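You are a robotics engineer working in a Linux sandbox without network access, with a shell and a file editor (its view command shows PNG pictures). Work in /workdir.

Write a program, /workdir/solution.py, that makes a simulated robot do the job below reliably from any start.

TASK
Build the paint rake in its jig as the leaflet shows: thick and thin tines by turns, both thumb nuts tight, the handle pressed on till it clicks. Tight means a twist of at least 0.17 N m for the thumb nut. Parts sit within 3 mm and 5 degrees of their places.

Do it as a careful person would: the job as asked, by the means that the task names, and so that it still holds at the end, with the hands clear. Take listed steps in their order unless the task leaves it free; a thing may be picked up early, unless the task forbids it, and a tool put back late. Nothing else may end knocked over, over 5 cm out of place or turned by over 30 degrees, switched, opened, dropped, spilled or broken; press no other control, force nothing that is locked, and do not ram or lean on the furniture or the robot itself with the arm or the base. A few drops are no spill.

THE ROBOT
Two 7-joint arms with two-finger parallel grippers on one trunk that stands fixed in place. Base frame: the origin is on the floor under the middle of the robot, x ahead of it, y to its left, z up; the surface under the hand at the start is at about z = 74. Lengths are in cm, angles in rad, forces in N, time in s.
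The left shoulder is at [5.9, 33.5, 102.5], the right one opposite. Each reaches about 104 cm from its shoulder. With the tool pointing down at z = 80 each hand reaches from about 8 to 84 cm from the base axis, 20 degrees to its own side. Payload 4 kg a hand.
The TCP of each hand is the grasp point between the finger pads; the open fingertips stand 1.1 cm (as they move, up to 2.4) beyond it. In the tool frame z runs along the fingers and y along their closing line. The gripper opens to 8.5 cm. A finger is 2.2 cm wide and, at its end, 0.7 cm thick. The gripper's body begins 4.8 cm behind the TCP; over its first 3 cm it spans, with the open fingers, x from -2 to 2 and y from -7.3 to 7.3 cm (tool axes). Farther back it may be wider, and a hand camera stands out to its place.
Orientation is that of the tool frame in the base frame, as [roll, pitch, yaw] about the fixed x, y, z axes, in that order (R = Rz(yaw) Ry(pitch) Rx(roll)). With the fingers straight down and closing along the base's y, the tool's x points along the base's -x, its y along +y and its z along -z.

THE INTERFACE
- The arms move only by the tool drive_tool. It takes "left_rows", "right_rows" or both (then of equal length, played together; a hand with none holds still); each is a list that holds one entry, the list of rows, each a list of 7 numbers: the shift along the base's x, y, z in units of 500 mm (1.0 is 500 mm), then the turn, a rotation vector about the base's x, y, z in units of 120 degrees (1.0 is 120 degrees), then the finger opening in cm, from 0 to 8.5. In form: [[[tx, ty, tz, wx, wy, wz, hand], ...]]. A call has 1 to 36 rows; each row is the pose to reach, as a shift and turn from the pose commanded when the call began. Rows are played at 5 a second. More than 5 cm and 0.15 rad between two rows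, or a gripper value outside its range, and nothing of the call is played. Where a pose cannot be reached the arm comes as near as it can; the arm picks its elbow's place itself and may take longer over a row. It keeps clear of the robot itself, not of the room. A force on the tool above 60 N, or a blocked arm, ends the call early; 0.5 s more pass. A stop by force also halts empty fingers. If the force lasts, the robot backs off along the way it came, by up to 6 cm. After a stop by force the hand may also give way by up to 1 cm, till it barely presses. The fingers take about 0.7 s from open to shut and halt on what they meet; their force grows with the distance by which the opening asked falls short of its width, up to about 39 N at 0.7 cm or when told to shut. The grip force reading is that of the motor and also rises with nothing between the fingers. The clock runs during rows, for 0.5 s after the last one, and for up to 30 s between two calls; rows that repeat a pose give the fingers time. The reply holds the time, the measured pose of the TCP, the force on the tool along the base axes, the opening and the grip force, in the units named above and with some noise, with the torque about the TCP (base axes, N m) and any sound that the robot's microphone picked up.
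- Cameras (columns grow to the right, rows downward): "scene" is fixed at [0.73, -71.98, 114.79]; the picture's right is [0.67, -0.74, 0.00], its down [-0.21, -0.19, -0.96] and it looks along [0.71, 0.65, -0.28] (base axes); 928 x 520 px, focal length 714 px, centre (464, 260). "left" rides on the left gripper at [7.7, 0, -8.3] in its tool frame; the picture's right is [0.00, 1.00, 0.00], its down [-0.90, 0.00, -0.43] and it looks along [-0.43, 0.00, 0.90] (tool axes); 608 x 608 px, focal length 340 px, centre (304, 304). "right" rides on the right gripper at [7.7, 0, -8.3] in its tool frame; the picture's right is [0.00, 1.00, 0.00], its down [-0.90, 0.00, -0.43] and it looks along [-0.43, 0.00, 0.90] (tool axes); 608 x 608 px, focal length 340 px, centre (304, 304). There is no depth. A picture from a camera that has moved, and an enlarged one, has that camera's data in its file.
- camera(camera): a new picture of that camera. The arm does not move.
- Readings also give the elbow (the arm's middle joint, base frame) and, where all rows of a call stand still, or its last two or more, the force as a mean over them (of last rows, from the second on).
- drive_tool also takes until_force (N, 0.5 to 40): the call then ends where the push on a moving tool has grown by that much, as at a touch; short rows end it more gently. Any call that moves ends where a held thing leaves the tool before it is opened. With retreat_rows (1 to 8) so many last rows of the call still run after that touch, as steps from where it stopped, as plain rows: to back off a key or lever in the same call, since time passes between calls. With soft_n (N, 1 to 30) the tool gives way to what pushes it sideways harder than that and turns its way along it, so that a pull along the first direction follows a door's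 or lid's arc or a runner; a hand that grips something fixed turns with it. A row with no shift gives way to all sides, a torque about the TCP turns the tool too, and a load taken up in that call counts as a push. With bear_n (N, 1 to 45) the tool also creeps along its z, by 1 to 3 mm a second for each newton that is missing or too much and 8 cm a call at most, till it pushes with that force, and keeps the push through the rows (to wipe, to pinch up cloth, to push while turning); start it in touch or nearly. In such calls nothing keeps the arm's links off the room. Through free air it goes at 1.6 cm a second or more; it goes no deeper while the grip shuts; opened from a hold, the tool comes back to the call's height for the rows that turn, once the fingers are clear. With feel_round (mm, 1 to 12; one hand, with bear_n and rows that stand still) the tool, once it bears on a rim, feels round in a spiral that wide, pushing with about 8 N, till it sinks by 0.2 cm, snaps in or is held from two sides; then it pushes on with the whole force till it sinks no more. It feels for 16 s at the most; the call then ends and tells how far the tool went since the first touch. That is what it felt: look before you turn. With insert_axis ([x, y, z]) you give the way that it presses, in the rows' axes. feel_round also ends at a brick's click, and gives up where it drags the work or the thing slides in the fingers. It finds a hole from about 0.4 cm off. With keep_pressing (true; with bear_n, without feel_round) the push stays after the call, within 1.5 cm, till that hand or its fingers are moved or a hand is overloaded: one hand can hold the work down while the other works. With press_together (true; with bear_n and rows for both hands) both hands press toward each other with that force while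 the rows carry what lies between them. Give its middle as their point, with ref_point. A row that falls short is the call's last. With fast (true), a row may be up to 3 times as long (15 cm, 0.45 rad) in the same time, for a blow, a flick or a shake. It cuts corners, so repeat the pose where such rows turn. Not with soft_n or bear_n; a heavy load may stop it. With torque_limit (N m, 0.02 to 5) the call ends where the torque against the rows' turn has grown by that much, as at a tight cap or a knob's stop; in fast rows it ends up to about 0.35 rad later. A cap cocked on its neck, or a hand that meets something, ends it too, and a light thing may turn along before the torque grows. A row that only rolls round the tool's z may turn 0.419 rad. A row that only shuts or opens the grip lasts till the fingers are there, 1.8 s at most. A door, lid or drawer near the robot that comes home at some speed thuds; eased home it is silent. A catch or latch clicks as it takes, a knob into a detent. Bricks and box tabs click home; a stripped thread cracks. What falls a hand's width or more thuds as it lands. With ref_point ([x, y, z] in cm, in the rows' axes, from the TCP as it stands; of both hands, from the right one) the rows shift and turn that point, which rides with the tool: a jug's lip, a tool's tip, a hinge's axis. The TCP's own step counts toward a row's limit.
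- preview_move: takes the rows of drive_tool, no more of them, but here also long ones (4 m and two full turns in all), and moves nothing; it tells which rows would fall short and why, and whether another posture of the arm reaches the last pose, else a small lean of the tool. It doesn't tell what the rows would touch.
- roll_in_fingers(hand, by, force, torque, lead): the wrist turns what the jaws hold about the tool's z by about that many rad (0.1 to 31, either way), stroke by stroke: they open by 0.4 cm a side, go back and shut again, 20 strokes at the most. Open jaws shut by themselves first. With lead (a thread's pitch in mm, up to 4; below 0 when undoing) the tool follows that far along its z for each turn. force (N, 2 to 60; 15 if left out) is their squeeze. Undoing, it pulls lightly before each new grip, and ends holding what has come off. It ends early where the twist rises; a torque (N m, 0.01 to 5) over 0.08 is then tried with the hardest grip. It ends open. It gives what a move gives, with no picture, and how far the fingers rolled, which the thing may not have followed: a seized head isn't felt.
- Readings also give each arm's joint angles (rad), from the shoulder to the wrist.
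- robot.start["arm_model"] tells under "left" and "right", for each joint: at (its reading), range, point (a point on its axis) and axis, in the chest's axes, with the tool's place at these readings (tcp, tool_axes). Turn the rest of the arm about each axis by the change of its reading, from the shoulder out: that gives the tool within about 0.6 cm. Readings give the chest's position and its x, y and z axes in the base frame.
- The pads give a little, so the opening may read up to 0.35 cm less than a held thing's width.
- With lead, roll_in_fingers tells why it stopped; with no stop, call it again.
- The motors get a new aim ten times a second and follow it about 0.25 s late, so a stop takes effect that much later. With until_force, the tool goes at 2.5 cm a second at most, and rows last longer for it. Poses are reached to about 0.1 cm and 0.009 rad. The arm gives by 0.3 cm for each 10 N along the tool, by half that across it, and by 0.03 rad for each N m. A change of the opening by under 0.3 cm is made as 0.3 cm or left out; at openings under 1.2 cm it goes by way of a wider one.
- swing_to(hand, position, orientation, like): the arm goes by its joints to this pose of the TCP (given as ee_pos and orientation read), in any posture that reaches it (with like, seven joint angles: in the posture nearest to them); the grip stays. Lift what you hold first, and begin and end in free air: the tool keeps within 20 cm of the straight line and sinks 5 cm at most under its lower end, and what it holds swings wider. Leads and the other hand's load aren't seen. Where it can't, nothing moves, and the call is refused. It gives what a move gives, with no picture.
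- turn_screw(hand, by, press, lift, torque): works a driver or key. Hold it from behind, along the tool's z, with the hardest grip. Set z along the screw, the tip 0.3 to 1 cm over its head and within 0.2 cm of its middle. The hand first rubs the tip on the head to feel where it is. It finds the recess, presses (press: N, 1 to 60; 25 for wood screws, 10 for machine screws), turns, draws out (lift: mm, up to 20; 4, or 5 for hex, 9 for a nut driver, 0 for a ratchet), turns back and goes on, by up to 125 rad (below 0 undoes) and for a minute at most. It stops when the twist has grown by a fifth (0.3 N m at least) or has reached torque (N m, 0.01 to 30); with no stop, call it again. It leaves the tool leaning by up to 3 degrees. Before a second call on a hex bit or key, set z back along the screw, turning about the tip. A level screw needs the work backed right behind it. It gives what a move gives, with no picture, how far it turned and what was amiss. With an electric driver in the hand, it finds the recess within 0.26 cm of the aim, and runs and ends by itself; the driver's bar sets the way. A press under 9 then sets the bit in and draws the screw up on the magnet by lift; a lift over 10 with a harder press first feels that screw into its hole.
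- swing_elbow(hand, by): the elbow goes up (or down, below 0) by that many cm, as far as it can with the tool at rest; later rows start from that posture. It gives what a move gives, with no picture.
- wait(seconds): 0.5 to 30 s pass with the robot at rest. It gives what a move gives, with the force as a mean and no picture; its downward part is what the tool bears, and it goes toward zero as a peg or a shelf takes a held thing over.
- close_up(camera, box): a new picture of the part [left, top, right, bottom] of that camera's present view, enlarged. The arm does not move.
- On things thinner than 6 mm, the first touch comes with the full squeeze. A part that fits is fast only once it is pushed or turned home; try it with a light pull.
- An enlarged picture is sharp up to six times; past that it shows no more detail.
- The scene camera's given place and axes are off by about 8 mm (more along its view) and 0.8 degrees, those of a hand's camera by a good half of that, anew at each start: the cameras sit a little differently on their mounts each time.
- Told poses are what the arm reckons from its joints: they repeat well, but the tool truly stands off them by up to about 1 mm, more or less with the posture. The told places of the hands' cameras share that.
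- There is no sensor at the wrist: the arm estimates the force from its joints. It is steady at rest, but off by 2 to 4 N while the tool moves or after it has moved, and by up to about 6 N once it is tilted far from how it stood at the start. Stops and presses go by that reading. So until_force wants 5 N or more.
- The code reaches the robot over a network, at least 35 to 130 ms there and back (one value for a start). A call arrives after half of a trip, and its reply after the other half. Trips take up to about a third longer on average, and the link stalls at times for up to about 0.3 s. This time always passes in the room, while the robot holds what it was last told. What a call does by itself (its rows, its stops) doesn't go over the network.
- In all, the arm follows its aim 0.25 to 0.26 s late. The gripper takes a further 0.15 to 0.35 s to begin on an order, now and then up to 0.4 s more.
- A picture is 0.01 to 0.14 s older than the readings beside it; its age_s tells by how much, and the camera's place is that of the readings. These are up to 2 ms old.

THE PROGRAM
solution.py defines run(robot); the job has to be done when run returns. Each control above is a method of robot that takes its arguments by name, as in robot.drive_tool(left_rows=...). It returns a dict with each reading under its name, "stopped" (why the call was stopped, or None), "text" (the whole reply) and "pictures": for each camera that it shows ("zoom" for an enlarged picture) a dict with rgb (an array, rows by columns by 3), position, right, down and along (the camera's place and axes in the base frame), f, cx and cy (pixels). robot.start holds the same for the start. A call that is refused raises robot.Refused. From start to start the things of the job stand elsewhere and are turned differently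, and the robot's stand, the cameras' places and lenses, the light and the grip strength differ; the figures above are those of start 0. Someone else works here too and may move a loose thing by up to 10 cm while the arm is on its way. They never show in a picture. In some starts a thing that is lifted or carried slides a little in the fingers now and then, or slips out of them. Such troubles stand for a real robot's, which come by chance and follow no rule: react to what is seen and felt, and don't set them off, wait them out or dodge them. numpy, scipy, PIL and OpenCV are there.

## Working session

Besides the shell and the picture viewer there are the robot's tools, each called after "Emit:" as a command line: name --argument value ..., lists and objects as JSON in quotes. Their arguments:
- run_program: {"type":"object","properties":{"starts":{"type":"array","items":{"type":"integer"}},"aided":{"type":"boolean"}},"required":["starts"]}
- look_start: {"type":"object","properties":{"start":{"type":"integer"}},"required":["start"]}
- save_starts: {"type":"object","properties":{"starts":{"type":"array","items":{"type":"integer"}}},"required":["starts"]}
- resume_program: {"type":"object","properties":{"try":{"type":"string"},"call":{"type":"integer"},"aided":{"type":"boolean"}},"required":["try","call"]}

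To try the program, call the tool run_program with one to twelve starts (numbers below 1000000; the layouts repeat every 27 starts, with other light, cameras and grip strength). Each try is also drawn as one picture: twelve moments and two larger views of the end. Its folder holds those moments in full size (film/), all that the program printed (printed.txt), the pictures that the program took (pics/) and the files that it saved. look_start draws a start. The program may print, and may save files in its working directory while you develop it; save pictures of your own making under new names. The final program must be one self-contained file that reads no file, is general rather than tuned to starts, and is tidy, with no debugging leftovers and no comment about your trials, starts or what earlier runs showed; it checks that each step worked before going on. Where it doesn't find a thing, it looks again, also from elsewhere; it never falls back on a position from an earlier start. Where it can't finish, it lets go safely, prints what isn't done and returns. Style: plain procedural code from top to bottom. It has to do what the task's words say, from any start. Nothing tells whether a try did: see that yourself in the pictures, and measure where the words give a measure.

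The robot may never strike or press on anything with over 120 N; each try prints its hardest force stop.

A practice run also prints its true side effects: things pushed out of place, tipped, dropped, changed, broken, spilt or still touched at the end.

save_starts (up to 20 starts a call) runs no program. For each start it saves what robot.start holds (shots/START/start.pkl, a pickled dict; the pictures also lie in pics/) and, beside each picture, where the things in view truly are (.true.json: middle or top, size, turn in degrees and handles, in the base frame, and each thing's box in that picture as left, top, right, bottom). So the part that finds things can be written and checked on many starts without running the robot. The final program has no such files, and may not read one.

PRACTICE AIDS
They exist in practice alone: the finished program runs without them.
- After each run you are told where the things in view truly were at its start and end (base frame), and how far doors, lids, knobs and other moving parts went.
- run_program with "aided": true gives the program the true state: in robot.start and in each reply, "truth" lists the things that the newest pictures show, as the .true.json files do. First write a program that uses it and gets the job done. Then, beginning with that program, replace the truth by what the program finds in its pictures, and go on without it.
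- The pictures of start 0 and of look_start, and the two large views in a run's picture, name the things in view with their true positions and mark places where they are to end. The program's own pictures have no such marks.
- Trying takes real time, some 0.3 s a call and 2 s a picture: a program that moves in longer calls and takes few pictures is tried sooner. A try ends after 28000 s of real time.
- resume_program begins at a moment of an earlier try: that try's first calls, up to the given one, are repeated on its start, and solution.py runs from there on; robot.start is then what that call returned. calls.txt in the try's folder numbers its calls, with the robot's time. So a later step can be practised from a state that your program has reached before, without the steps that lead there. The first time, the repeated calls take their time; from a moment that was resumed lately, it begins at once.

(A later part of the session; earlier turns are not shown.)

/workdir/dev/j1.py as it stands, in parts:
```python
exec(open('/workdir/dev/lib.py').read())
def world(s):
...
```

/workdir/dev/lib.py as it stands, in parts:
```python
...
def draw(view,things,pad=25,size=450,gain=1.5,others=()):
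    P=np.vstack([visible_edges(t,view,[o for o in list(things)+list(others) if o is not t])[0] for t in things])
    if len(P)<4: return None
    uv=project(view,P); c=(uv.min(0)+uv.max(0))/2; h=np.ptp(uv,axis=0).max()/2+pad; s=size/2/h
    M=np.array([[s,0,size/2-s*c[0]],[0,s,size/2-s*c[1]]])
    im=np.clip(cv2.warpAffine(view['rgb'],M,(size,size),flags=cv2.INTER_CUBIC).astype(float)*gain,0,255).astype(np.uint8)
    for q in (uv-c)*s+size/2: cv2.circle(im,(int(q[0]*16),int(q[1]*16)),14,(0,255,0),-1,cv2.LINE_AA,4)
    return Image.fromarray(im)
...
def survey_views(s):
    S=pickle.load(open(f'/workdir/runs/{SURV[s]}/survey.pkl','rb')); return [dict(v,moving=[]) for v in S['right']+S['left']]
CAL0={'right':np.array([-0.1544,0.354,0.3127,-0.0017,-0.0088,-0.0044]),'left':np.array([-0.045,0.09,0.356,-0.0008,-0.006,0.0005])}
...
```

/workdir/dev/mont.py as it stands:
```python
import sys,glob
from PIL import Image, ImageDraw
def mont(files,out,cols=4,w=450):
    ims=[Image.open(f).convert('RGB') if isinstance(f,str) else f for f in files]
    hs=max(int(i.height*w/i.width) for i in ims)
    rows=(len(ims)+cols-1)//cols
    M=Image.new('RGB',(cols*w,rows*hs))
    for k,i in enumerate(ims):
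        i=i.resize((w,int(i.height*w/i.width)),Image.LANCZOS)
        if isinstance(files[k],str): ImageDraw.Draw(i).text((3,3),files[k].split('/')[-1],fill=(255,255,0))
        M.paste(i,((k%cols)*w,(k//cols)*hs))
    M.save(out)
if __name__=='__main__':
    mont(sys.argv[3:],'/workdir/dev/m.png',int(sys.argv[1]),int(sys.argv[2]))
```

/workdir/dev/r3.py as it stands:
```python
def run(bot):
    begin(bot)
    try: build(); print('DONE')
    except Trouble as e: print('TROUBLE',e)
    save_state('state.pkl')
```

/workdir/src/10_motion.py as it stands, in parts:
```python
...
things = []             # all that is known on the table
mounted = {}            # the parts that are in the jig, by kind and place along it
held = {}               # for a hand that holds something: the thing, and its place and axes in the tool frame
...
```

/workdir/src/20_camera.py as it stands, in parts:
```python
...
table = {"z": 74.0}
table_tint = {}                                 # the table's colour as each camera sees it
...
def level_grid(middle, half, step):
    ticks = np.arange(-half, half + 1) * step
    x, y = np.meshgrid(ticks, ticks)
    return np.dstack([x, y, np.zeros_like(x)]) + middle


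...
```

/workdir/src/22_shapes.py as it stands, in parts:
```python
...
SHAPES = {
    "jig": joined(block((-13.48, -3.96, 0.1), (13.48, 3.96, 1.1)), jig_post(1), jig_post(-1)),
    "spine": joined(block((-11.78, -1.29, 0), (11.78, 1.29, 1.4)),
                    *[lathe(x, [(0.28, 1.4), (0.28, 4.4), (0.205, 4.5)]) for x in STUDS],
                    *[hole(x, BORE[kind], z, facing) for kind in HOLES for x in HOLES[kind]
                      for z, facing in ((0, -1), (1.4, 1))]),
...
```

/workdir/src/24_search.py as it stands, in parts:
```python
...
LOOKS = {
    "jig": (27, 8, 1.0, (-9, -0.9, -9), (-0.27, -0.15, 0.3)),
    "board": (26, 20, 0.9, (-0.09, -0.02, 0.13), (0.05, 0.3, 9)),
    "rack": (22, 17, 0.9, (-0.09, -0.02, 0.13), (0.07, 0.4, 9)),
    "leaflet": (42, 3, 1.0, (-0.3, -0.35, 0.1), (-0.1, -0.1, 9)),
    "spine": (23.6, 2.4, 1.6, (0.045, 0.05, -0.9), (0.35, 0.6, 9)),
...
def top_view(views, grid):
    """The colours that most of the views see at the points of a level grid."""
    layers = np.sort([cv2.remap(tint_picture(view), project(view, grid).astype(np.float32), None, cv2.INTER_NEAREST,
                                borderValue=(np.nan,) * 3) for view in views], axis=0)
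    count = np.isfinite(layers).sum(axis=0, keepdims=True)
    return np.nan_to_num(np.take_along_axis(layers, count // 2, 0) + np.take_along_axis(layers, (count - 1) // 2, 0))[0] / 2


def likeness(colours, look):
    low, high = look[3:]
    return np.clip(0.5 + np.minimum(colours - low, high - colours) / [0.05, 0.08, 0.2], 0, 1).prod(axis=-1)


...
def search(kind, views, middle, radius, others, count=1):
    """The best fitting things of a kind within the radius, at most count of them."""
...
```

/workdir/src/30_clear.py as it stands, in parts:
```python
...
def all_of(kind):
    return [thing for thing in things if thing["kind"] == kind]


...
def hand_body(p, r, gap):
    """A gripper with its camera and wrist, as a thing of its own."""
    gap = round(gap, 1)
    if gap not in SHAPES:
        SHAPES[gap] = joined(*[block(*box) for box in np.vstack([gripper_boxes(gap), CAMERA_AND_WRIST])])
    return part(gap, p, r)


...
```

Emit:
run_program --starts '[28,27,32,30]'

```text
start 28: the program ran to its end; ended at 745 s after 479 calls; force stops 0; side effects: none; picture: runs/017_start28/film.png
truly, at the start (base frame, cm): rake jig middle [55.8, -0.8, 77.3], turned 17.0 degrees; rake spine middle [55.3, -23.1, 77.1], turned 102.0 degrees; thick tine middle [57.5, 26.4, 77.6], turned -90.0 degrees; thin tine middle [62.5, 39.6, 77.6], turned -90.0 degrees; thick tine middle [57.5, 39.6, 77.6], turned -90.0 degrees; thin tine middle [62.5, 30.8, 77.6], turned -90.0 degrees; thick tine middle [62.5, 35.2, 77.6], turned -90.0 degrees; thin tine middle [57.5, 30.8, 77.6], turned -90.0 degrees; thick tine middle [57.5, 35.2, 77.6], turned -90.0 degrees; clamp bar middle [61.1, -26.8, 76.1], turned -86.0 degrees; thumb nut middle [66.4, -14.0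, 75.5], turned 169.0 degrees; thumb nut middle [71.7, -24.6, 75.5], turned 132.0 degrees; rake handle middle [72.0, -35.9, 76.3], turned -33.0 degrees; parts board middle [62.8, -26.7, 74.4], turned -86.0 degrees; parts board middle [60.5, 33.0, 76.5], turned -90.0 degrees
truly, at the end (base frame, cm): rake jig middle [55.8, -0.8, 77.3], turned 17.0 degrees; rake spine middle [55.9, -0.8, 82.0], turned 17.0 degrees; thick tine middle [49.0, -3.0, 79.7], turned -28.0 degrees; thin tine middle [60.5, 0.6, 79.7], turned -31.0 degrees; thick tine middle [62.8, 1.3, 79.7], turned -28.0 degrees; thin tine middle [55.9, -0.8, 79.7], turned -38.0 degrees; thick tine middle [53.6, -1.5, 79.7], turned -28.0 degrees; thin tine middle [51.3, -2.3, 79.7], turned -20.0 degrees; thick tine middle [58.2, -0.1, 79.7], turned -42.0 degrees; clamp bar middle [55.8, -0.9, 84.1], turned -163.0 degrees; thumb nut middle [46.1, -3.9, 83.7], turned 125.0 degrees; thumb nut middle [70.6, -22.3, 76.4], turned -167.0 degrees; rake handle middle [72.2, -35.6, 76.2], turned 51.0 degrees; parts board middle [62.8, -26.7, 74.4], turned -86.0 degrees; parts board middle [60.4, 33.0, 76.5], turned -90.0 degrees; paint-stained t-shirt middle [66.0, 58.5, 79.4], its own corners (two of the hem, then the upper outer ends) [[68.1, 67.9, 74.2], [67.7, 64.2, 74.1], [58.2, 68.3, 76.1], [64.4, 68.0, 74.2]], the middle of its top edge [66.2, 53.6, 83.9], 12% lying open
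t336 ('clamp', 0) the clamp is not seen in the fingers
t336 ('clamp', 0) the clamp slipped out of the fingers
t728 ('nut', 10.2) the nut does not go into its place
t745 ('nut', 10.2) the nut slipped out of the fingers
TROUBLE dev stop

start 27: the program ran to its end; ended at 1204 s after 609 calls; force stops 0; side effects: none; picture: runs/017_start27/film.png
truly, at the start (base frame, cm): rake jig middle [60.5, 6.4, 77.3], turned 173.0 degrees; rake spine middle [53.3, -31.8, 77.1], turned -93.0 degrees; thick tine middle [57.5, 21.4, 77.6], turned -90.0 degrees; thin tine middle [62.5, 34.6, 77.6], turned -90.0 degrees; thick tine middle [57.5, 34.6, 77.6], turned -90.0 degrees; thin tine middle [62.5, 25.8, 77.6], turned -90.0 degrees; thick tine middle [62.5, 30.2, 77.6], turned -90.0 degrees; thin tine middle [57.5, 25.8, 77.6], turned -90.0 degrees; thick tine middle [57.5, 30.2, 77.6], turned -90.0 degrees; clamp bar middle [59.1, -32.2, 76.1], turned -93.0 degrees; thumb nut middle [69.7, -20.4, 75.5], turned -20.0 degrees; thumb nut middle [71.7, -26.3, 75.2], turned -156.0 degrees; rake handle middle [65.2, -41.7, 76.3], turned 52.0 degrees; parts board middle [60.5, 28.0, 76.5], turned -90.0 degrees; paint-stained t-shirt middle [66.0, 53.5, 79.4], its own corners (two of the hem, then the upper outer ends) [[68.1, 62.9, 74.2], [67.7, 59.2, 74.1], [58.2, 63.3, 76.1], [64.4, 63.0, 74.2]], the middle of its top edge [66.2, 48.6, 83.9], 12% lying open; parts board middle [60.8, -32.3, 74.4], turned -93.0 degrees
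truly, at the end (base frame, cm): rake jig middle [58.4, 6.7, 77.3], turned 173.0 degrees; rake spine middle [58.3, 6.7, 82.0], turned 173.0 degrees; thick tine middle [65.5, 5.9, 79.7], turned -37.0 degrees; thin tine middle [53.6, 7.4, 79.7], turned -50.0 degrees; thick tine middle [51.2, 7.6, 79.7], turned -56.0 degrees; thin tine middle [58.3, 6.8, 79.7], turned -52.0 degrees; thick tine middle [55.9, 7.1, 79.7], turned -52.0 degrees; clamp bar middle [58.4, 6.8, 83.4], turned 173.0 degrees; thumb nut middle [68.5, 5.5, 83.8], turned 147.0 degrees; thumb nut middle [48.2, 8.0, 83.8], turned 38.0 degrees; rake handle middle [58.4, 6.8, 87.1], turned -129.0 degrees; parts board middle [60.5, 28.0, 76.5], turned -90.0 degrees; parts board middle [60.8, -32.3, 74.4], turned -93.0 degrees
t372 ('clamp', 0) the fingers met something beside the clamp
DONE

start 32: the program ran to its end; ended at 481 s after 323 calls; force stops 0; side effects: none; picture: runs/017_start32/film.png
truly, at the start (base frame, cm): rake jig middle [58.1, 6.1, 77.3], turned -3.0 degrees; rake spine middle [47.6, -33.9, 75.0], turned 83.0 degrees; thick tine middle [57.5, 21.4, 77.6], turned -90.0 degrees; thin tine middle [62.5, 34.6, 77.6], turned -90.0 degrees; thick tine middle [57.5, 34.6, 77.6], turned -90.0 degrees; thin tine middle [62.5, 25.8, 77.6], turned -90.0 degrees; thick tine middle [62.5, 30.2, 77.6], turned -90.0 degrees; thin tine middle [57.5, 25.8, 77.6], turned -90.0 degrees; thick tine middle [57.5, 30.2, 77.6], turned -90.0 degrees; clamp bar middle [60.9, -29.9, 76.1], turned -94.0 degrees; thumb nut middle [70.4, -18.1, 75.5], turned 15.0 degrees; thumb nut middle [67.7, -26.9, 75.5], turned -58.0 degrees; rake handle middle [72.1, -37.6, 76.1], turned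 -2.0 degrees; parts board middle [60.5, 28.0, 76.5], turned -90.0 degrees; parts board middle [62.6, -30.1, 74.4], turned -94.0 degrees; paint-stained t-shirt middle [66.0, 53.5, 79.4], its own corners (two of the hem, then the upper outer ends) [[68.1, 62.9, 74.2], [67.7, 59.2, 74.1], [58.2, 63.3, 76.1], [64.4, 63.0, 74.2]], the middle of its top edge [66.2, 48.6, 83.9], 12% lying open
truly, at the end (base frame, cm): rake jig middle [51.9, 6.6, 77.3], turned -3.0 degrees; rake spine middle [51.9, 6.6, 82.0], turned -2.0 degrees; thick tine middle [59.1, 6.3, 79.7], turned -44.0 degrees; thin tine middle [62.5, 34.6, 77.6], turned -90.0 degrees; thick tine middle [49.5, 6.7, 79.7], turned -53.0 degrees; thin tine middle [62.5, 25.8, 77.6], turned -90.0 degrees; thick tine middle [54.3, 6.5, 79.7], turned -53.0 degrees; thin tine middle [57.5, 25.8, 77.6], turned -90.0 degrees; thick tine middle [50.4, 24.1, 74.5], turned -169.0 degrees; clamp bar middle [60.9, -29.9, 76.1], turned -94.0 degrees; thumb nut middle [70.4, -18.1, 75.5], turned 15.0 degrees; thumb nut middle [67.7, -26.9, 75.5], turned -58.0 degrees; rake handle middle [72.1, -37.6, 76.1], turned -2.0 degrees; parts board middle [60.5, 28.0, 76.5], turned -90.0 degrees; parts board middle [62.6, -30.1, 74.4], turned -94.0 degrees; paint-stained t-shirt middle [66.0, 53.5, 79.4], its own corners (two of the hem, then the upper outer ends) [[68.1, 62.9, 74.2], [67.7, 59.2, 74.1], [58.2, 63.3, 76.1], [64.4, 63.0, 74.2]], the middle of its top edge [66.2, 48.6, 83.9], 12% lying open
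t239 ('thick', -2.4) the thick slipped out of the fingers
t357 ('thick', 7.2) a thick tine is not found where a hand can grip it
t417 ('thick', 7.2) a thick tine is not found where a hand can grip it
t481 ('thick', 7.2) a thick tine is not found where a hand can grip it
TROUBLE dev stop

start 30: the program ran to its end; ended at 927 s after 555 calls; force stops 0; side effects: rk nut1 is still touched; picture: runs/017_start30/film.png
truly, at the start (base frame, cm): rake jig middle [63.9, 13.5, 77.3], turned 143.0 degrees; rake spine middle [58.7, -22.4, 77.1], turned -89.0 degrees; thick tine middle [62.5, 31.4, 77.6], turned -90.0 degrees; thin tine middle [67.5, 44.6, 77.6], turned -90.0 degrees; thick tine middle [62.5, 44.6, 77.6], turned -90.0 degrees; thin tine middle [67.5, 35.8, 77.6], turned -90.0 degrees; thick tine middle [67.5, 40.2, 77.6], turned -90.0 degrees; thin tine middle [62.5, 35.8, 77.6], turned -90.0 degrees; thick tine middle [62.5, 40.2, 77.6], turned -90.0 degrees; clamp bar middle [65.6, -20.7, 76.1], turned -95.0 degrees; thumb nut middle [71.9, -8.9, 75.5], turned 9.0 degrees; thumb nut middle [71.1, -16.8, 75.5], turned -100.0 degrees; rake handle middle [81.2, -29.9, 75.4], turned 147.0 degrees; parts board middle [67.3, -20.8, 74.4], turned -95.0 degrees; parts board middle [65.5, 38.0, 76.5], turned -90.0 degrees
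truly, at the end (base frame, cm): rake jig middle [58.2, 5.3, 77.3], turned 147.0 degrees; rake spine middle [58.2, 5.4, 82.0], turned 147.0 degrees; thick tine middle [64.2, 1.5, 79.7], turned -76.0 degrees; thin tine middle [54.1, 8.0, 79.7], turned -80.0 degrees; thick tine middle [52.1, 9.3, 79.7], turned -93.0 degrees; thin tine middle [58.2, 5.4, 79.7], turned -64.0 degrees; thick tine middle [56.1, 6.7, 79.7], turned -95.0 degrees; thin tine middle [62.2, 2.8, 79.7], turned -75.0 degrees; thick tine middle [60.3, 4.1, 79.7], turned -78.0 degrees; clamp bar middle [58.3, 5.4, 84.1], turned 147.0 degrees; thumb nut middle [53.9, 8.2, 87.3], turned 15.0 degrees; thumb nut middle [66.8, -0.1, 83.7], turned -178.0 degrees; rake handle middle [81.2, -29.9, 75.4], turned 147.0 degrees; parts board middle [65.5, 38.0, 76.5], turned -90.0 degrees; parts board middle [67.3, -20.8, 74.4], turned -95.0 degrees; leaflet middle [92.8, 2.6, 87.3], turned -95.0 degrees
t334 ('thin', -4.8) the thin is not where it was
t784 ('nut', 10.2) the spine is not where it was
t857 ('nut', 10.2) the spine is not where it was
t927 ('nut', 10.2) the spine is not where it was
TROUBLE dev stop
```

```bash
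cd /workdir; ls runs | tail -5
```

```text
016_start1
017_start27
017_start28
017_start30
017_start32
```

```bash
cd /workdir; f(){ grep -v -E "call drive_tool \{'until_force': 8\}.*\[\]$" $1 | cut -c1-230; }; f runs/017_start28/log.txt | sed -n '/===== clamp/,$p' | grep -v stock | head -90
```

```text
===== clamp 0
t327 look clamp p [ 61.16 -26.78  74.85] d [0.02 0.04 0.04] rot [ 0.19 -0.04 -0.03] s0.86 n154 #57
t328 look clamp p [ 61.15 -26.78  74.85] d [-0.01 -0.01 -0.  ] rot [-0.06  0.17  0.02] s0.87 n303 #58
t336 hold clamp p [ 61.13 -26.75  77.89] d [-0.   -0.03 -0.  ] rot [-0.11  0.25 -0.69] s0.36 n110 #59
MISHAP t336 the clamp is not seen in the fingers
  call drive_tool {} t 336.3 right [ 61.2  -26.76  81.31] F [ 1.1 -0.1 -1.1] op 0.0 stopped in row 1 (right hand): the held thing left the tool; ['stopped in row 1 (right hand): the held thing left the tool; the commanded pose is 
MISHAP t336 the clamp slipped out of the fingers
t407 look clamp p [ 62.19 -26.65  74.84] d [-0.03  0.05  0.03] rot [0.11 0.57 0.03] s0.86 n154 #60
t408 look clamp p [ 62.19 -26.64  74.84] d [-0.    0.01  0.01] rot [-0.01  0.11 -0.03] s0.87 n303 #61
t416 hold clamp p [ 62.24 -26.65  77.83] d [0.02 0.03 0.01] rot [-0.08  0.39  0.01] s0.85 n110 #62
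t418 look spine p [55.85 -0.88 79.73] d [-0.  0.  0.] rot [-0.    0.   -0.01] s0.71 n18 #63
t420 look spine p [55.94 -0.88 79.8 ] d [0.09 0.   0.07] rot [ 0.33 -0.28 -0.22] s0.82 n87 #64
t422 hold clamp p [55.97 -0.86 84.84] d [-0.    0.    0.01] rot [-0.02  0.02  0.01] s0.84 n109 #65
settled 0.044
short -0.02 [0.01 0.05 0.02] [2.2 0.  2. ]
t434 look clamp p [56.03 -0.9  82.18] d [ 0.09 -0.04 -0.02] rot [ 0.27 -0.   -0.12] s0.83 n241 #66
===== nut -10.2
t437 look nut p [ 66.46 -13.95  74.96] d [-0.01  0.05  0.15] rot [-0.94  0.97 -0.09] s0.85 n104 #67
t438 look nut p [ 66.46 -13.95  74.95] d [-0.  0. -0.] rot [-0.21  0.28 -0.08] s0.87 n208 #68
t445 hold nut p [ 66.49 -13.96  78.02] d [ 0.02  0.03 -0.  ] rot [-0.2  -0.45 -0.  ] s0.86 n85 #69
t448 look spine p [55.91 -0.91 79.8 ] d [-0.03 -0.03  0.  ] rot [0.01 0.02 0.08] s0.79 n34 #70
t449 look spine p [55.93 -0.91 79.73] d [ 0.02  0.   -0.07] rot [ 0.01 -0.38  0.05] s0.84 n80 #71
t451 hold nut p [46.25 -3.89 84.72] d [ 0.01  0.   -0.01] rot [-0.13 -0.02 -0.  ] s0.83 n85 #72
settled 0.045
short 0.75 [ 0.09  0.   -0.75] [-1.2 -0.8  6.5]
  call roll_in_fingers {'hand': 'right', 'by': 12.566370614359172, 'force': 15, 'torque': 0.26, 'lead': 1.0} t 509.3 right [45.91 -3.84 86.12] F [ 1.6 -0.6 -0.8] op 3.67  ['fingers rolled: 12.566', 'strokes: 5']
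t509 look nut p [45.95 -3.85 83.61] d [-0.27  0.01 -0.01] rot [ 0.02 -0.02 -0.  ] s0.84 n99 #73
  call roll_in_fingers {'hand': 'right', 'by': 12.566370614359172, 'force': 15, 'torque': 0.26, 'lead': 1.0} t 567.6 right [46.07 -3.76 86.11] F [ 0.  -1.3 -0.2] op 3.61  ['fingers rolled: 12.566', 'strokes: 5']
t568 look nut p [45.99 -3.78 83.47] d [0.04 0.07 0.06] rot [ 0.01  0.11 -0.  ] s0.83 n101 #74
  call roll_in_fingers {'hand': 'right', 'by': 12.566370614359172, 'force': 15, 'torque': 0.26, 'lead': 1.0} t 630.9 right [45.97 -3.83 86.19] F [ 0.4 -0.9 -0.3] op 3.61  ['fingers rolled: 12.566', 'strokes: 5']
t631 look nut p [45.9  -3.83 83.25] d [-0.09 -0.05 -0.02] rot [ 0.02  0.03 -0.  ] s0.83 n104 #75
  call roll_in_fingers {'hand': 'right', 'by': np.float64(6.3061034190095775), 'force': 15, 'torque': 0.26, 'lead': 1.0} t 664.0 right [46.06 -3.92 85.98] F [ 0.6 -0.3 -0.6] op 3.61  ['fingers rolled: 6.301', 'strokes: 3']
t664 look nut p [45.94 -3.9  83.16] d [ 0.04 -0.08  0.01] rot [0.02 0.07 0.  ] s0.84 n102 #76
===== nut 10.2
t672 look nut p [ 71.75 -24.6   74.93] d [-0.02  0.08  0.15] rot [-0.58  0.9   0.06] s0.86 n104 #77
t674 look nut p [ 71.75 -24.59  74.96] d [0.01 0.01 0.03] rot [-0.03  0.12  0.1 ] s0.89 n208 #78
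t681 hold nut p [ 71.77 -24.62  77.95] d [ 0.02 -0.02  0.  ] rot [ 0.08  0.09 -0.01] s0.86 n90 #79
t685 look spine p [55.82 -0.95 79.73] d [-0.11 -0.03 -0.  ] rot [-0.   -0.01  0.  ] s0.79 n34 #80
t686 look spine p [55.83 -0.92 79.67] d [ 0.    0.02 -0.05] rot [0.22 0.   0.02] s0.62 n98 #81
t688 hold nut p [65.61  2.12 84.88] d [ 0.  0. -0.] rot [ 0.03  0.06 -0.  ] s0.82 n90 #82
settled 0.026
  call drive_tool {'until_force': 8} t 693.3 right [65.5   2.15 87.34] F [ 1.  -1.1  4.3] op 2.49 stopped in row 6 (right hand): the force on the tool changed ["stopped in row 6 (right hand): the force on the tool changed by as mu
short 1.61 [-0.02 -0.03 -1.61] [ 1.  -1.1  4.3]
t695 look spine p [55.83 -0.85 79.68] d [0.01 0.07 0.  ] rot [-0.01  0.    0.23] s0.76 n36 #83
t696 look spine p [55.84 -0.85 79.68] d [0. 0. 0.] rot [ 0.   -0.05 -0.02] s0.62 n95 #84
t698 hold nut p [65.59  2.21 84.84] d [ 0.   -0.    0.01] rot [ 0.04  2.05 -0.01] s0.83 n88 #85
settled 0.028
  call drive_tool {'until_force': 8} t 702.7 right [65.62  2.25 87.31] F [ 0.6 -0.1  3.2] op 2.49 stopped in row 6 (right hand): the force on the tool changed ["stopped in row 6 (right hand): the force on the tool changed by as mu
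short 1.56 [-0.05  0.01 -1.56] [ 0.6 -0.1  3.2]
t707 look spine p [55.81 -0.78 79.69] d [-0.03  0.07  0.02] rot [ 0.25 -0.03 -0.18] s0.81 n44 #86
t708 look spine p [55.81 -0.76 79.66] d [ 0.    0.01 -0.03] rot [ 0.14  0.   -0.02] s0.65 n94 #87
t709 hold nut p [65.58  2.25 84.84] d [ 0.01 -0.    0.  ] rot [-0.05  1.99 -0.01] s0.85 n86 #88
settled 0.038
  call drive_tool {'until_force': 8} t 714.0 right [65.45  2.43 87.39] F [ 0.8 -0.6  3.4] op 2.49 stopped in row 6 (right hand): the force on the tool changed ["stopped in row 6 (right hand): the force on the tool changed by as mu
short 1.63 [-0.09  0.04 -1.63] [ 0.8 -0.6  3.4]
t716 look spine p [55.95 -0.78 79.66] d [ 0.13 -0.02  0.  ] rot [0.02 0.02 0.12] s0.80 n43 #89
t717 look spine p [55.93 -0.8  79.62] d [-0.02 -0.02 -0.04] rot [0.07 0.31 0.13] s0.62 n85 #90
t720 hold nut p [65.71  2.32 84.79] d [ 0.01  0.   -0.01] rot [-0.07  0.62 -0.  ] s0.85 n85 #91
settled 0.085
  call drive_tool {'until_force': 8} t 727.6 right [65.59  2.33 87.39] F [ 0.5 -1.5  2.7] op 2.49 stopped in row 5 (right hand): the force on the tool changed ["stopped in row 5 (right hand): the force on the tool changed by as mu
short 1.72 [-0.21 -0.   -1.71] [ 0.5 -1.5  2.7]
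MISHAP t728 the nut does not go into its place
  call drive_tool {} t 730.0 right [65.32  2.16 95.28] F [ 2.9  0.4 -1.7] op 2.49  ['right hand out of reach, approached as far as the arm can: row 3 (row 3: joint 4 at its end (1 is at the shoulder); short by 2.5 cm and 0.0 rad)'
  call drive_tool {} t 744.8 right [ 51.69 -22.34  96.8 ] F [ 0.4 -1.2  1.8] op 0.0 stopped in row 6 (right hand): the held thing left the tool; ['heard: thud', 'stopped in row 6 (right hand): the held thing left the tool; the com
MISHAP t745 the nut slipped out of the fingers
```

```bash
cd /workdir; f(){ grep -v -E "call drive_tool \{'until_force': 8\}.*\[\]$" $1 | cut -c1-200; }; f runs/017_start27/log.txt | sed -n '1,/===== thick/p' | head -40;  f runs/017_start27/log.txt | sed -n '/===== clamp/,$p' | grep -v -E "stock|look|hold|settled" | head -70
```

```text
  stock leaflet [77.    0.83 74.01] [ 0.3  -0.02  0.96] yaw-93 s0.00
  stock board [ 60.78 -32.34  73.92] [ 0. -0.  1.] yaw86 s0.80
  stock rack [60.53 27.99 73.93] [ 0. -0.  1.] yaw90 s0.81
  stock jig [60.53  6.36 74.  ] [-0.  0.  1.] yaw173 s0.83
  stock clamp [ 59.1  -32.21  74.9 ] [0. 0. 1.] yaw86 s0.84
  stock spine [ 53.29 -31.85  74.87] [-0.  0.  1.] yaw86 s0.87
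  stock handle [ 62.71 -44.88  76.27] [ 0.61  0.79 -0.  ] yaw-35 s0.81
  stock nut [ 69.76 -20.43  74.85] [-0.02  0.    1.  ] yaw9 s0.85
  stock nut [ 71.39 -26.31  74.7 ] [ 0.63 -0.04  0.78] yaw-1 s0.77
  stock thick [57.53 21.38 79.08] [-0. -0.  1.] yaw7 s0.88
  stock thick [57.53 34.61 79.08] [ 0. -0.  1.] yaw9 s0.87
  stock thick [57.53 30.2  79.1 ] [-0. -0.  1.] yaw-4 s0.87
  stock thick [62.53 30.2  79.09] [-0. -0.  1.] yaw-2 s0.87
  stock thin [57.52 25.79 79.04] [ 0. -0.  1.] yaw-2 s0.83
  stock thin [62.51 25.78 79.03] [-0. -0.  1.] yaw0 s0.78
  stock thin [62.51 34.55 79.11] [-0. -0.  1.] yaw-2 s0.77
===== spine 0
t85 jig jig p [60.53  6.39 73.98] d [ 0.    0.03 -0.01] rot [0.06 0.02 0.06] s0.86 n424 #0
push left [-8.93  1.1   0.  ] [53.43  7.26 80.26] [-0.18  0.02 -0.98] 2.6
  call drive_tool {'until_force': 35} t 97.5 left [49.98  7.9  80.83] F [-1.   0.7 -1.5] op 2.55 stopped in row 8 (left hand): the force on the tool changed  ["stopped in row 8 (left hand): the force 
t107 jig jig p [57.25  6.94 73.98] d [-0.4  0.2 -0. ] rot [ 0.05 -0.03  0.73] s0.85 n398 #1
t113 jig jig p [57.26  6.94 73.99] d [ 0.01 -0.    0.  ] rot [-0.05  0.01  0.02] s0.86 n402 #2
push left [-5.96  0.65  0.  ] [50.15  7.72 80.26] [-0.18  0.02 -0.98] 2.6
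  call drive_tool {'until_force': 35} t 126.4 left [44.55  8.35 80.66] F [16.4 -1.9  1.6] op 2.6  []
t135 jig jig p [52.1   7.6  73.99] d [-0.15  0.11  0.01] rot [-0.08  0.04  0.3 ] s0.87 n429 #3
t142 look spine p [ 53.29 -31.83  74.92] d [-0.    0.02  0.05] rot [ 0.07  0.06 -0.04] s0.88 n309 #4
t144 look spine p [ 53.28 -31.83  74.92] d [-0. -0.  0.] rot [-0.    0.07  0.01] s0.89 n548 #5
t152 hold spine p [ 53.35 -31.8   77.96] d [ 0.03 -0.03  0.01] rot [-0.12 -0.03 -0.02] s0.87 n173 #6
t155 look jig p [52.09  7.63 73.98] d [-0.02  0.03 -0.01] rot [ 0.09 -0.13 -0.17] s0.81 n45 #7
t157 look jig p [52.07  7.62 74.  ] d [-0.01 -0.01  0.02] rot [-0.13  0.05 -0.  ] s0.81 n102 #8
t158 hold spine p [52.07  7.63 81.12] d [-0. -0.  0.] rot [ 0.03 -0.02  0.01] s0.89 n173 #9
settled 0.025
short -0.01 [ 0.07 -0.02  0.01] [-1.7 -0.5  2.1]
t164 look spine p [52.15  7.67 79.81] d [0.09 0.03 0.01] rot [ 0.01  0.27 -0.2 ] s0.87 n493 #10
===== thick -7.2
===== clamp 0
  call drive_tool {'until_force': 8} t 370.8 right [ 59.15 -32.16  78.1 ] F [-1.8 -0.1  0.2] op 4.23 stopped in row 1 (right hand): the force on the tool changed ["stopped in row 1 (right hand): the f
MISHAP t372 the fingers met something beside the clamp
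short -0.07 [ 0.07 -0.02  0.07] [-0.1  1.4  0.8]
===== nut -10.2
short 0.72 [ 0.01 -0.   -0.72] [-0.5 -0.6  3.5]
  call roll_in_fingers {'hand': 'right', 'by': 12.566370614359172, 'force': 15, 'torque': 0.26, 'lead': 1.0} t 550.4 right [62.22  6.53 86.2 ] F [ 0.1  0.6 -0.1] op 3.73  ['fingers rolled: 12.566', 's
  call roll_in_fingers {'hand': 'right', 'by': 12.566370614359172, 'force': 15, 'torque': 0.26, 'lead': 1.0} t 612.8 right [62.23  6.57 86.25] F [-0.3  0.7  0.1] op 3.61  ['fingers rolled: 12.566', 's
  call roll_in_fingers {'hand': 'right', 'by': 12.566370614359172, 'force': 15, 'torque': 0.26, 'lead': 1.0} t 675.2 right [62.22  6.5  85.96] F [-0.4  2.  -0.6] op 3.61  ['fingers rolled: 12.566', 's
  call roll_in_fingers {'hand': 'right', 'by': np.float64(3.2460897075505315), 'force': 15, 'torque': 0.26, 'lead': 1.0} t 696.2 right [62.29  6.55 85.92] F [-1.2  0.4  0.4] op 3.61  ['fingers rolled:
===== nut 10.2
  call drive_tool {'until_force': 6} t 716.2 right [ 43.55 -16.    76.85] F [-0.7  1.   2.4] op 2.48  []
  call drive_tool {'until_force': 8} t 737.2 right [41.99  8.74 86.5 ] F [-0.7  1.6  1. ] op 2.44 stopped in row 6 (right hand): the force on the tool changed ["stopped in row 6 (right hand): the forc
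short 0.69 [-0.03 -0.02 -0.69] [-0.7  1.6  1. ]
  call roll_in_fingers {'hand': 'right', 'by': 12.566370614359172, 'force': 15, 'torque': 0.26, 'lead': 1.0} t 796.5 right [41.96  8.75 86.31] F [-1.6  1.4  0.2] op 3.73  ['fingers rolled: 12.566', 's
  call roll_in_fingers {'hand': 'right', 'by': 12.566370614359172, 'force': 15, 'torque': 0.26, 'lead': 1.0} t 860.6 right [42.05  8.72 86.24] F [-1.   1.4 -0.6] op 3.61  ['fingers rolled: 12.566', 's
  call roll_in_fingers {'hand': 'right', 'by': np.float64(12.141467255154701), 'force': 15, 'torque': 0.26, 'lead': 1.0} t 926.5 right [41.92  8.73 86.08] F [-1.2  1.5 -1.1] op 3.61  ['fingers rolled:
  call roll_in_fingers {'hand': 'right', 'by': np.float64(3.39494062887995), 'force': 15, 'torque': 0.26, 'lead': 1.0} t 940.6 right [41.99  8.68 85.99] F [-0.5  1.  -1.1] op 3.73 the twist at the wri
  call roll_in_fingers {'hand': 'right', 'by': 12.566370614359172, 'force': 15, 'torque': 0.26, 'lead': 1.0} t 963.8 right [62.29  6.59 85.84] F [-1.5  0.2 -1.1] op 3.63 the twist at the wrist rose to
tighten -10.2 True 0.2 height 0.1
  call roll_in_fingers {'hand': 'right', 'by': 12.566370614359172, 'force': 15, 'torque': 0.26, 'lead': 1.0} t 986.9 right [41.94  8.63 85.95] F [-0.1  1.1  0. ] op 3.73 the twist at the wrist rose to
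tighten 10.2 True 0.01 height 0.13
===== handle
short 0.22 [ 0.02  0.02 -0.22] [-1.  -0.5  2.8]
  call drive_tool {'until_force': 24} t 1033.0 left [52.36  7.62 90.35] F [-3.4  0.1 20.8] op 2.6  ['heard: snap']
t1042 jig jig p [52.13  7.58 73.98] d [ 0.02  0.03 -0.03] rot [-0.05 -0.01  0.02] s0.84 n356 #108
push left [ 7.96 -0.83 -0.  ] [36.69  9.2  76.36] [ 0.18 -0.02 -0.98] 5.5
  call drive_tool {'until_force': 35} t 1058.1 left [38.84  8.99 76.21] F [0.3 0.2 1. ] op 5.63 stopped in row 6 (left hand): the force on the tool changed  ["stopped in row 6 (left hand): the force o
t1070 jig jig p [53.98  7.32 73.98] d [ 0.3  -0.1   0.01] rot [-0.02 -0.01 -0.22] s0.82 n360 #109
t1076 jig jig p [53.99  7.31 73.97] d [ 0.   -0.01 -0.01] rot [-0.01 -0.02  0.01] s0.84 n357 #110
push left [ 5.97 -0.65 -0.  ] [38.55  8.98 76.35] [ 0.18 -0.02 -0.98] 5.5
  call drive_tool {'until_force': 35} t 1092.1 left [41.33  8.73 76.32] F [-0.7  0.2  0.9] op 5.52 stopped in row 7 (left hand): the force on the tool changed  ["stopped in row 7 (left hand): the forc
t1104 jig jig p [56.34  7.   74.  ] d [ 0.18 -0.08  0.02] rot [ 0.01  0.02 -0.13] s0.84 n358 #111
t1111 jig jig p [56.34  7.   74.  ] d [-0.  0. -0.] rot [-0.03 -0.   -0.01] s0.84 n355 #112
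push left [ 3.98 -0.44 -0.  ] [40.91  8.71 76.38] [ 0.18 -0.02 -0.98] 5.5
  call drive_tool {'until_force': 35} t 1125.1 left [41.81  8.62 76.37] F [-0.9 -0.1  3. ] op 4.53 stopped in row 4 (left hand): the force on the tool changed  ["stopped in row 4 (left hand): the forc
t1136 jig jig p [56.85  6.9  73.97] d [ 0.21 -0.06 -0.02] rot [ 0.03 -0.01 -0.1 ] s0.83 n355 #113
t1143 jig jig p [56.83  6.92 73.98] d [-0.02  0.02  0.01] rot [-0.02 -0.03  0.  ] s0.83 n351 #114
push left [ 2.98 -0.34 -0.  ] [41.41  8.65 76.36] [ 0.18 -0.02 -0.98] 5.5
  call drive_tool {'until_force': 35} t 1157.7 left [42.23  8.59 76.3 ] F [-0.7  0.8  1. ] op 4.92 stopped in row 5 (left hand): the force on the tool changed  ["stopped in row 5 (left hand): the forc
t1170 jig jig p [57.45  6.8  73.96] d [ 0.39 -0.09 -0.02] rot [-0.08  0.05 -0.26] s0.82 n360 #115
t1176 jig jig p [57.46  6.8  73.98] d [ 0.01 -0.    0.01] rot [-0.09  0.03  0.05] s0.84 n357 #116
push left [ 1.99 -0.23 -0.  ] [42.04  8.59 76.36] [ 0.18 -0.02 -0.98] 5.5
  call drive_tool {'until_force': 35} t 1190.2 left [43.47  8.42 76.18] F [-24.9   4.4  12.5] op 5.57  []
t1199 jig jig p [58.34  6.64 73.96] d [ 0.05 -0.06 -0.01] rot [ 0.02  0.04 -0.26] s0.84 n356 #117
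```

```bash
cd /workdir; f(){ grep -v -E "call drive_tool \{'until_force': 8\}.*\[\]$" $1 | cut -c1-200; }; f runs/017_start32/log.txt | sed -n '/===== spine/,/===== thick 2.4/p' | grep -v -E "stock (board|rack|leaf|nut|handle|clamp|thin)" | head -60; echo; f runs/017_start30/log.txt | sed -n '/===== thin -4.8/,/===== thin 0/p' | head -24
```

```text
===== spine 0
t90 jig jig p [58.07  6.02 73.96] d [ 0.02  0.   -0.03] rot [ 0.02 -0.   -0.06] s0.86 n416 #0
push left [-6.99  0.39  0.  ] [50.93  6.42 80.24] [-0.18  0.01 -0.98] 2.6
  call drive_tool {'until_force': 35} t 103.7 left [46.84  6.89 80.76] F [0.7 0.1 1.2] op 2.6 stopped in row 9 (left hand): the force on the tool changed  ["stopped in row 9 (left hand): the force on 
t113 jig jig p [54.19  6.39 73.95] d [-0.38  0.17 -0.01] rot [-0.05  0.    0.61] s0.86 n388 #1
t119 jig jig p [54.18  6.37 73.95] d [-0.01 -0.01  0.  ] rot [-0.05  0.01  0.01] s0.86 n392 #2
push left [-3.    0.14  0.  ] [47.03  6.7  80.23] [-0.18  0.01 -0.98] 2.6
  call drive_tool {'until_force': 35} t 130.9 left [44.15  6.91 80.54] F [11.8  0.2  1.6] op 2.65  []
t140 jig jig p [51.85  6.53 73.94] d [-0.04  0.05 -0.01] rot [-0.02  0.04 -0.05] s0.86 n390 #3
t147 look spine p [ 49.7  -34.22  75.64] d [ 0.07 -0.06 -0.04] rot [-0.76 -1.67 -0.46] s0.76 n85 #4
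t149 look spine p [ 49.74 -34.16  75.71] d [0.04 0.06 0.07] rot [ 1.04 -2.13  0.64] s0.80 n454 #5
t156 hold spine p [ 49.75 -34.16  78.76] d [ 0.02  0.03 -0.  ] rot [ 0.38  0.88 -0.08] s0.71 n52 #6
t162 hold spine p [42.06 -0.04 84.98] d [ 0.    0.03 -0.  ] rot [ 0.23  0.21 -0.24] s0.80 n54 #7
t166 look spine p [42.07 -0.01 85.06] d [0.   0.05 0.08] rot [4.23 1.42 0.1 ] s0.87 n267 #8
t168 look spine p [42.06 -0.   85.08] d [-0.03  0.05  0.03] rot [ 0.44 -0.14  0.06] s0.89 n464 #9
t183 hold spine p [42.07  0.02 85.07] d [0.03 0.01 0.06] rot [ 0.07  0.4  -0.21] s0.88 n183 #10
t185 look jig p [51.92  6.53 73.94] d [0.07 0.01 0.  ] rot [0.18 0.06 0.09] s0.80 n43 #11
t186 look jig p [51.87  6.51 73.93] d [-0.05 -0.02 -0.02] rot [-0.04  0.02 -0.18] s0.85 n83 #12
t188 hold spine p [51.87  6.51 81.04] d [-0.01  0.    0.01] rot [-0.01 -0.06  0.04] s0.89 n183 #13
settled 0.139
short 0.02 [-0.03  0.   -0.02] [-0.9  0.9  3.1]
t200 look spine p [51.85  6.5  79.76] d [-0.03 -0.02  0.04] rot [-0.11 -0.08 -0.13] s0.90 n435 #14
===== thick -7.2
t203 look thick p [57.49 21.34 79.03] d [ 0.02  0.02 -0.03] rot [-0.02 -0.48 -0.07] s0.84 n62 #15
t204 look thick p [57.49 21.33 79.08] d [-0.   -0.01  0.06] rot [ 0.18  0.06 -0.26] s0.86 n124 #16
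t211 hold thick p [57.49 21.28 84.12] d [-0. -0.  0.] rot [-0.41 -0.28 -0.  ] s0.83 n76 #17
t212 look spine p [51.85  6.52 79.79] d [-0.    0.02  0.03] rot [-0.01 -0.1   0.03] s0.83 n53 #18
t214 hold thick p [59.03  6.24 85.64] d [-0. -0.  0.] rot [-0.05  0.1  -0.  ] s0.83 n75 #19
t214 look spine p [51.85  6.53 79.76] d [-0.    0.01 -0.02] rot [ 0.01  0.13 -0.05] s0.86 n92 #20
settled 0.027
short 0.04 [ 0.03  0.03 -0.04] [0.4 1.  2.9]
t226 look thick p [59.07  6.29 81.22] d [0.03 0.12 0.07] rot [0.44 0.   0.01] s0.85 n116 #21
===== thick -2.4
t229 look thick p [57.46 30.17 79.07] d [-0.03  0.04 -0.04] rot [ 0.08 -0.3  -0.28] s0.84 n62 #22
t230 look thick p [57.45 30.19 78.98] d [-0.01  0.02 -0.08] rot [-0.05 -0.13 -0.3 ] s0.86 n124 #23
t237 hold thick p [57.36 30.1  83.96] d [-0.01  0.08 -0.01] rot [-1.    0.13  0.  ] s0.82 n75 #24
  call drive_tool {} t 238.8 left [48.7  10.06 90.72] F [-0.3  0.4 -1. ] op 0.0 stopped in row 7 (left hand): the held thing left the tool;  ['stopped in row 7 (left hand): the held thing left the too
MISHAP t239 the thick slipped out of the fingers
  stock jig [51.86  6.52 74.01] [0. 0. 1.] yaw177 s0.85
  stock spine [51.83  6.54 79.84] [-0.  0.  1.] yaw177 s0.86
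  stock thick [59.05  6.31 81.31] [-0. -0.  1.] yaw177 s0.85
  stock thick [57.49 34.52 79.08] [-0. -0.  1.] yaw-16 s0.88
  stock thick [62.49 30.12 79.06] [-0. -0.  1.] yaw-8 s0.87
t310 look thick p [62.48 30.15 79.03] d [-0.01  0.04 -0.03] rot [ 0.18 -0.35 -0.18] s0.83 n62 #25
t311 look thick p [62.46 30.15 79.  ] d [-0.02 -0.   -0.03] rot [-0.66 -0.02 -0.24] s0.85 n124 #26
t319 hold thick p [62.43 30.26 84.02] d [-0.02 -0.02 -0.01] rot [ 0.01 -0.42  0.  ] s0.82 n79 #27
t321 look spine p [51.83  6.58 79.82] d [-0.    0.04 -0.03] rot [-0.    0.01  0.13] s0.85 n66 #28
t322 hold thick p [54.25  6.43 85.74] d [ 0.01 -0.   -0.  ] rot [ 0.08 -0.   -0.01] s0.83 n75 #29
t322 look spine p [51.82  6.59 79.77] d [-0.01  0.01 -0.05] rot [ 0.02  0.11 -0.08] s0.85 n104 #30
settled 0.029
short -0.04 [ 0.02 -0.04  0.04] [-1.4 -0.7  1.8]
t332 look thick p [54.24  6.51 81.13] d [ 0.02  0.03 -0.03] rot [ 0.43 -0.3   0.  ] s0.83 n93 #31
===== thick 2.4

===== thin -4.8
t333 look thin p [62.49 35.84 79.01] d [ 0.05 -0.04 -0.02] rot [ 0.32  0.49 -0.01] s0.51 n91 #39
t334 look thin p [62.47 35.86 79.04] d [-0.02  0.02  0.03] rot [-0.55 -1.03  0.04] s0.46 n185 #40
MISHAP t334 the thin is not where it was
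  stock leaflet [82.76  3.63 73.85] [ 0.29 -0.03  0.96] yaw-95 s0.00
  stock board [ 67.27 -20.8   73.77] [-0.  0.  1.] yaw85 s0.79
  stock jig [58.18  5.45 73.91] [ 0. -0.  1.] yaw147 s0.84
  stock spine [58.32  5.34 79.81] [0.01 0.   1.  ] yaw147 s0.72
  stock thick [64.46  1.68 81.13] [ 0.01 -0.    1.  ] yaw147 s0.85
  stock thick [60.3   4.38 80.93] [0. 0. 1.] yaw148 s0.85
  stock thick [56.24  6.81 80.99] [0.   0.01 1.  ] yaw148 s0.86
  stock thick [52.24  9.3  81.14] [-0. -0.  1.] yaw147 s0.86
  stock rack [65.5  38.21 73.79] [ 0. -0.  1.] yaw90 s0.69
  stock clamp [ 65.61 -20.66  74.69] [-0.  0.  1.] yaw85 s0.83
  stock handle [ 82.79 -26.3   75.15] [-0.39 -0.92  0.  ] yaw-23 s0.79
  stock nut [71.98 -8.75 74.74] [-0.07 -0.08  0.99] yaw8 s0.80
  stock nut [ 71.16 -16.8   74.73] [-0.04  0.01  1.  ] yaw-4 s0.76
  stock thin [67.49 35.97 78.93] [ 0. -0.  1.] yaw-5 s0.74
  stock thin [62.5  35.97 78.96] [-0. -0.  1.] yaw-3 s0.73
  stock thin [67.51 44.77 78.9 ] [-0. -0.  1.] yaw3 s0.71
t401 look thin p [62.46 35.87 78.96] d [-0.04 -0.09  0.  ] rot [1.28 0.4  0.05] s0.67 n62 #41
t402 look thin p [62.46 35.88 78.98] d [0.   0.01 0.02] rot [0.86 0.25 0.01] s0.72 n124 #42
t408 hold thin p [62.5  35.88 84.03] d [ 0.03  0.01 -0.  ] rot [-1.    1.85  0.  ] s0.80 n76 #43
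t411 look spine p [58.26  5.43 79.82] d [-0.06  0.08  0.01] rot [-0.02 -0.03  0.4 ] s0.76 n34 #44
```

```bash
cd /workdir; cat > dev/notes.py <<'EOF'
exec(open('/workdir/dev/lib.py').read())
ims=[]
for a in sys.argv[1:]:
    if '_' in a: run=glob.glob('/workdir/runs/'+a.replace('_','_start'))[0]; continue
    N=pickle.load(open(f'{run}/n{int(a):03d}.pkl','rb'))
    for v in N['views'][-2:]:
        for m in v['moving']:
            if m['kind'] not in SHAPES: hand_body(m['p'],m['r'],m['kind'])
        im=draw(v,[N['new']],60,400,1.3,[] if N['tag']=='hold' else N['things']) or Image.fromarray(v['rgb']); ims.append(im)
mont(ims,'/workdir/dev/m.png',min(4,len(ims)),400)
EOF
python3 dev/notes.py 017_28 59 017_30 40 41 017_32 24 5
```

```text
(no output)
```

View /workdir/dev/m.png

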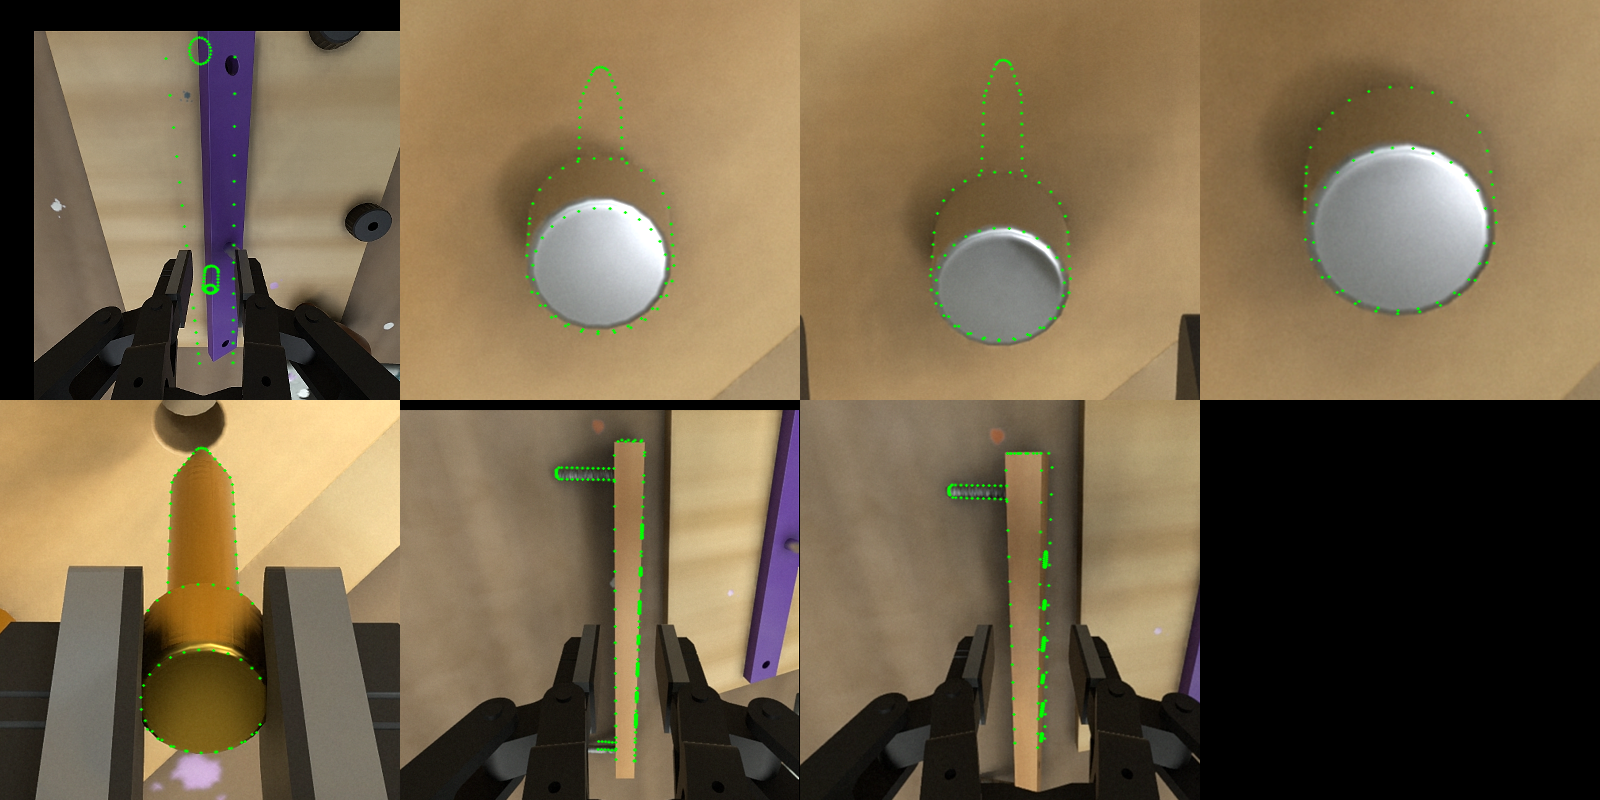

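```bash
cd /workdir; cat >> dev/lib.py <<'EOF'
def load_stock(run,k=0):
    S=pickle.load(open(glob.glob('/workdir/runs/'+run.replace('_','_start'))[0]+f'/stock{k}.pkl','rb'))
    things[:]=S['things'];mounted.clear();mounted.update(S['mounted']);held.clear();held.update(S['held']);table.update(S['table']);table_tint.update(S['table_tint'])
    for v in S['views']:
        for m in v['moving']:
            if m['kind'] not in SHAPES: hand_body(m['p'],m['r'],m['kind'])
    return S['views']
def dump_views(v): pass
def log(*a): pass
def note(*a): pass
EOF
head -18 runs/017_start30/log.txt | cut -c1-150; cat > dev/s1.py <<'EOF'
exec(open('/workdir/dev/lib.py').read())
V=load_stock('017_30'); print(table,table_tint)
DEBUG=1
things[:]=all_of('leaflet')+all_of('board')
search('rack',V,np.array([62,-8,0]),55,things)
g=level_grid(np.array([62,10,74.9]),200,0.25)
tv=top_view(V,g); 
im=np.dstack([likeness(tv,LOOKS['rack'])]*3)*255
ims=[Image.fromarray(im.astype(np.uint8)),Image.fromarray(np.clip(tv*[400,400,150]+128,0,255).astype(np.uint8))]+[Image.fromarray(v['rgb']) for v in V[9:15]]
mont(ims,'/workdir/dev/m.png',4,400)
EOF
python3 dev/s1.py
```

```text
  stock leaflet [82.76  3.63 73.85] [ 0.29 -0.03  0.96] yaw-95 s0.00
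  stock board [ 67.26 -20.81  73.8 ] [-0. -0.  1.] yaw85 s0.71
  stock jig [63.9  13.6  73.93] [ 0. -0.  1.] yaw144 s0.71
  stock clamp [ 65.6  -20.67  74.73] [ 0. -0.  1.] yaw85 s0.83
  stock spine [ 58.67 -22.39  74.75] [-0.  0.  1.] yaw91 s0.85
  stock handle [ 82.81 -26.31  75.12] [-0.38 -0.92 -0.01] yaw-30 s0.80
  stock nut [ 71.16 -16.8   74.7 ] [-0.01 -0.01  1.  ] yaw-21 s0.80
  stock nut [71.96 -8.78 74.72] [-0.05 -0.04  1.  ] yaw14 s0.77
  stock thick [62.46 31.53 78.97] [-0.  0.  1.] yaw-3 s0.60
  stock thick [62.46 40.37 78.99] [-0. -0.  1.] yaw0 s0.59
  stock thick [67.48 40.4  78.95] [-0. -0.  1.] yaw-5 s0.56
  stock thick [62.46 44.81 78.95] [-0. -0.  1.] yaw-7 s0.55
  stock thin [ 81.92 -37.48  79.14] [-0. -0.  1.] yaw2 s0.53
  stock thin [62.44 35.87 79.03] [-0.  0.  1.] yaw1 s0.51
===== spine 0
t130 jig jig p [63.88 13.63 73.86] d [-0.02  0.03 -0.06] rot [ 0.08 -0.01 -0.02] s0.84 n428 #0
push left [-6.55 -8.84  0.  ] [67.36 18.34 75.44] [-0.11 -0.14 -0.98] 8.5
  call drive_tool {'until_force': 8} t 139.0 left [67.3  18.36 75.25] F [0.2 0.1 2.3] op 8.53  []
{'z': np.float64(73.84746575611139)} {'right': array([0.15, 0.2 , 4.65], dtype=float32), 'left': array([0.16, 0.21, 4.52], dtype=float32)}
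    rack [65.5  36.25 74.75] 1.58 [0.48] 0.48 0.53
    rack [ 68.25 -23.25  74.75] 1.53 [0.65] 0.87 0.0
    rack [ 68.75 -19.    74.75] 1.47 [0.45] 0.51 0.0
    rack [70.25 38.   74.75] 1.64 [0.43] 0.43 0.64
    rack [ 74.75 -23.5   74.75] 1.47 [0.38] 0.38 0.02
    rack [ 55.75 -17.75  74.75] 1.47 [0.37] 0.37 0.04
```

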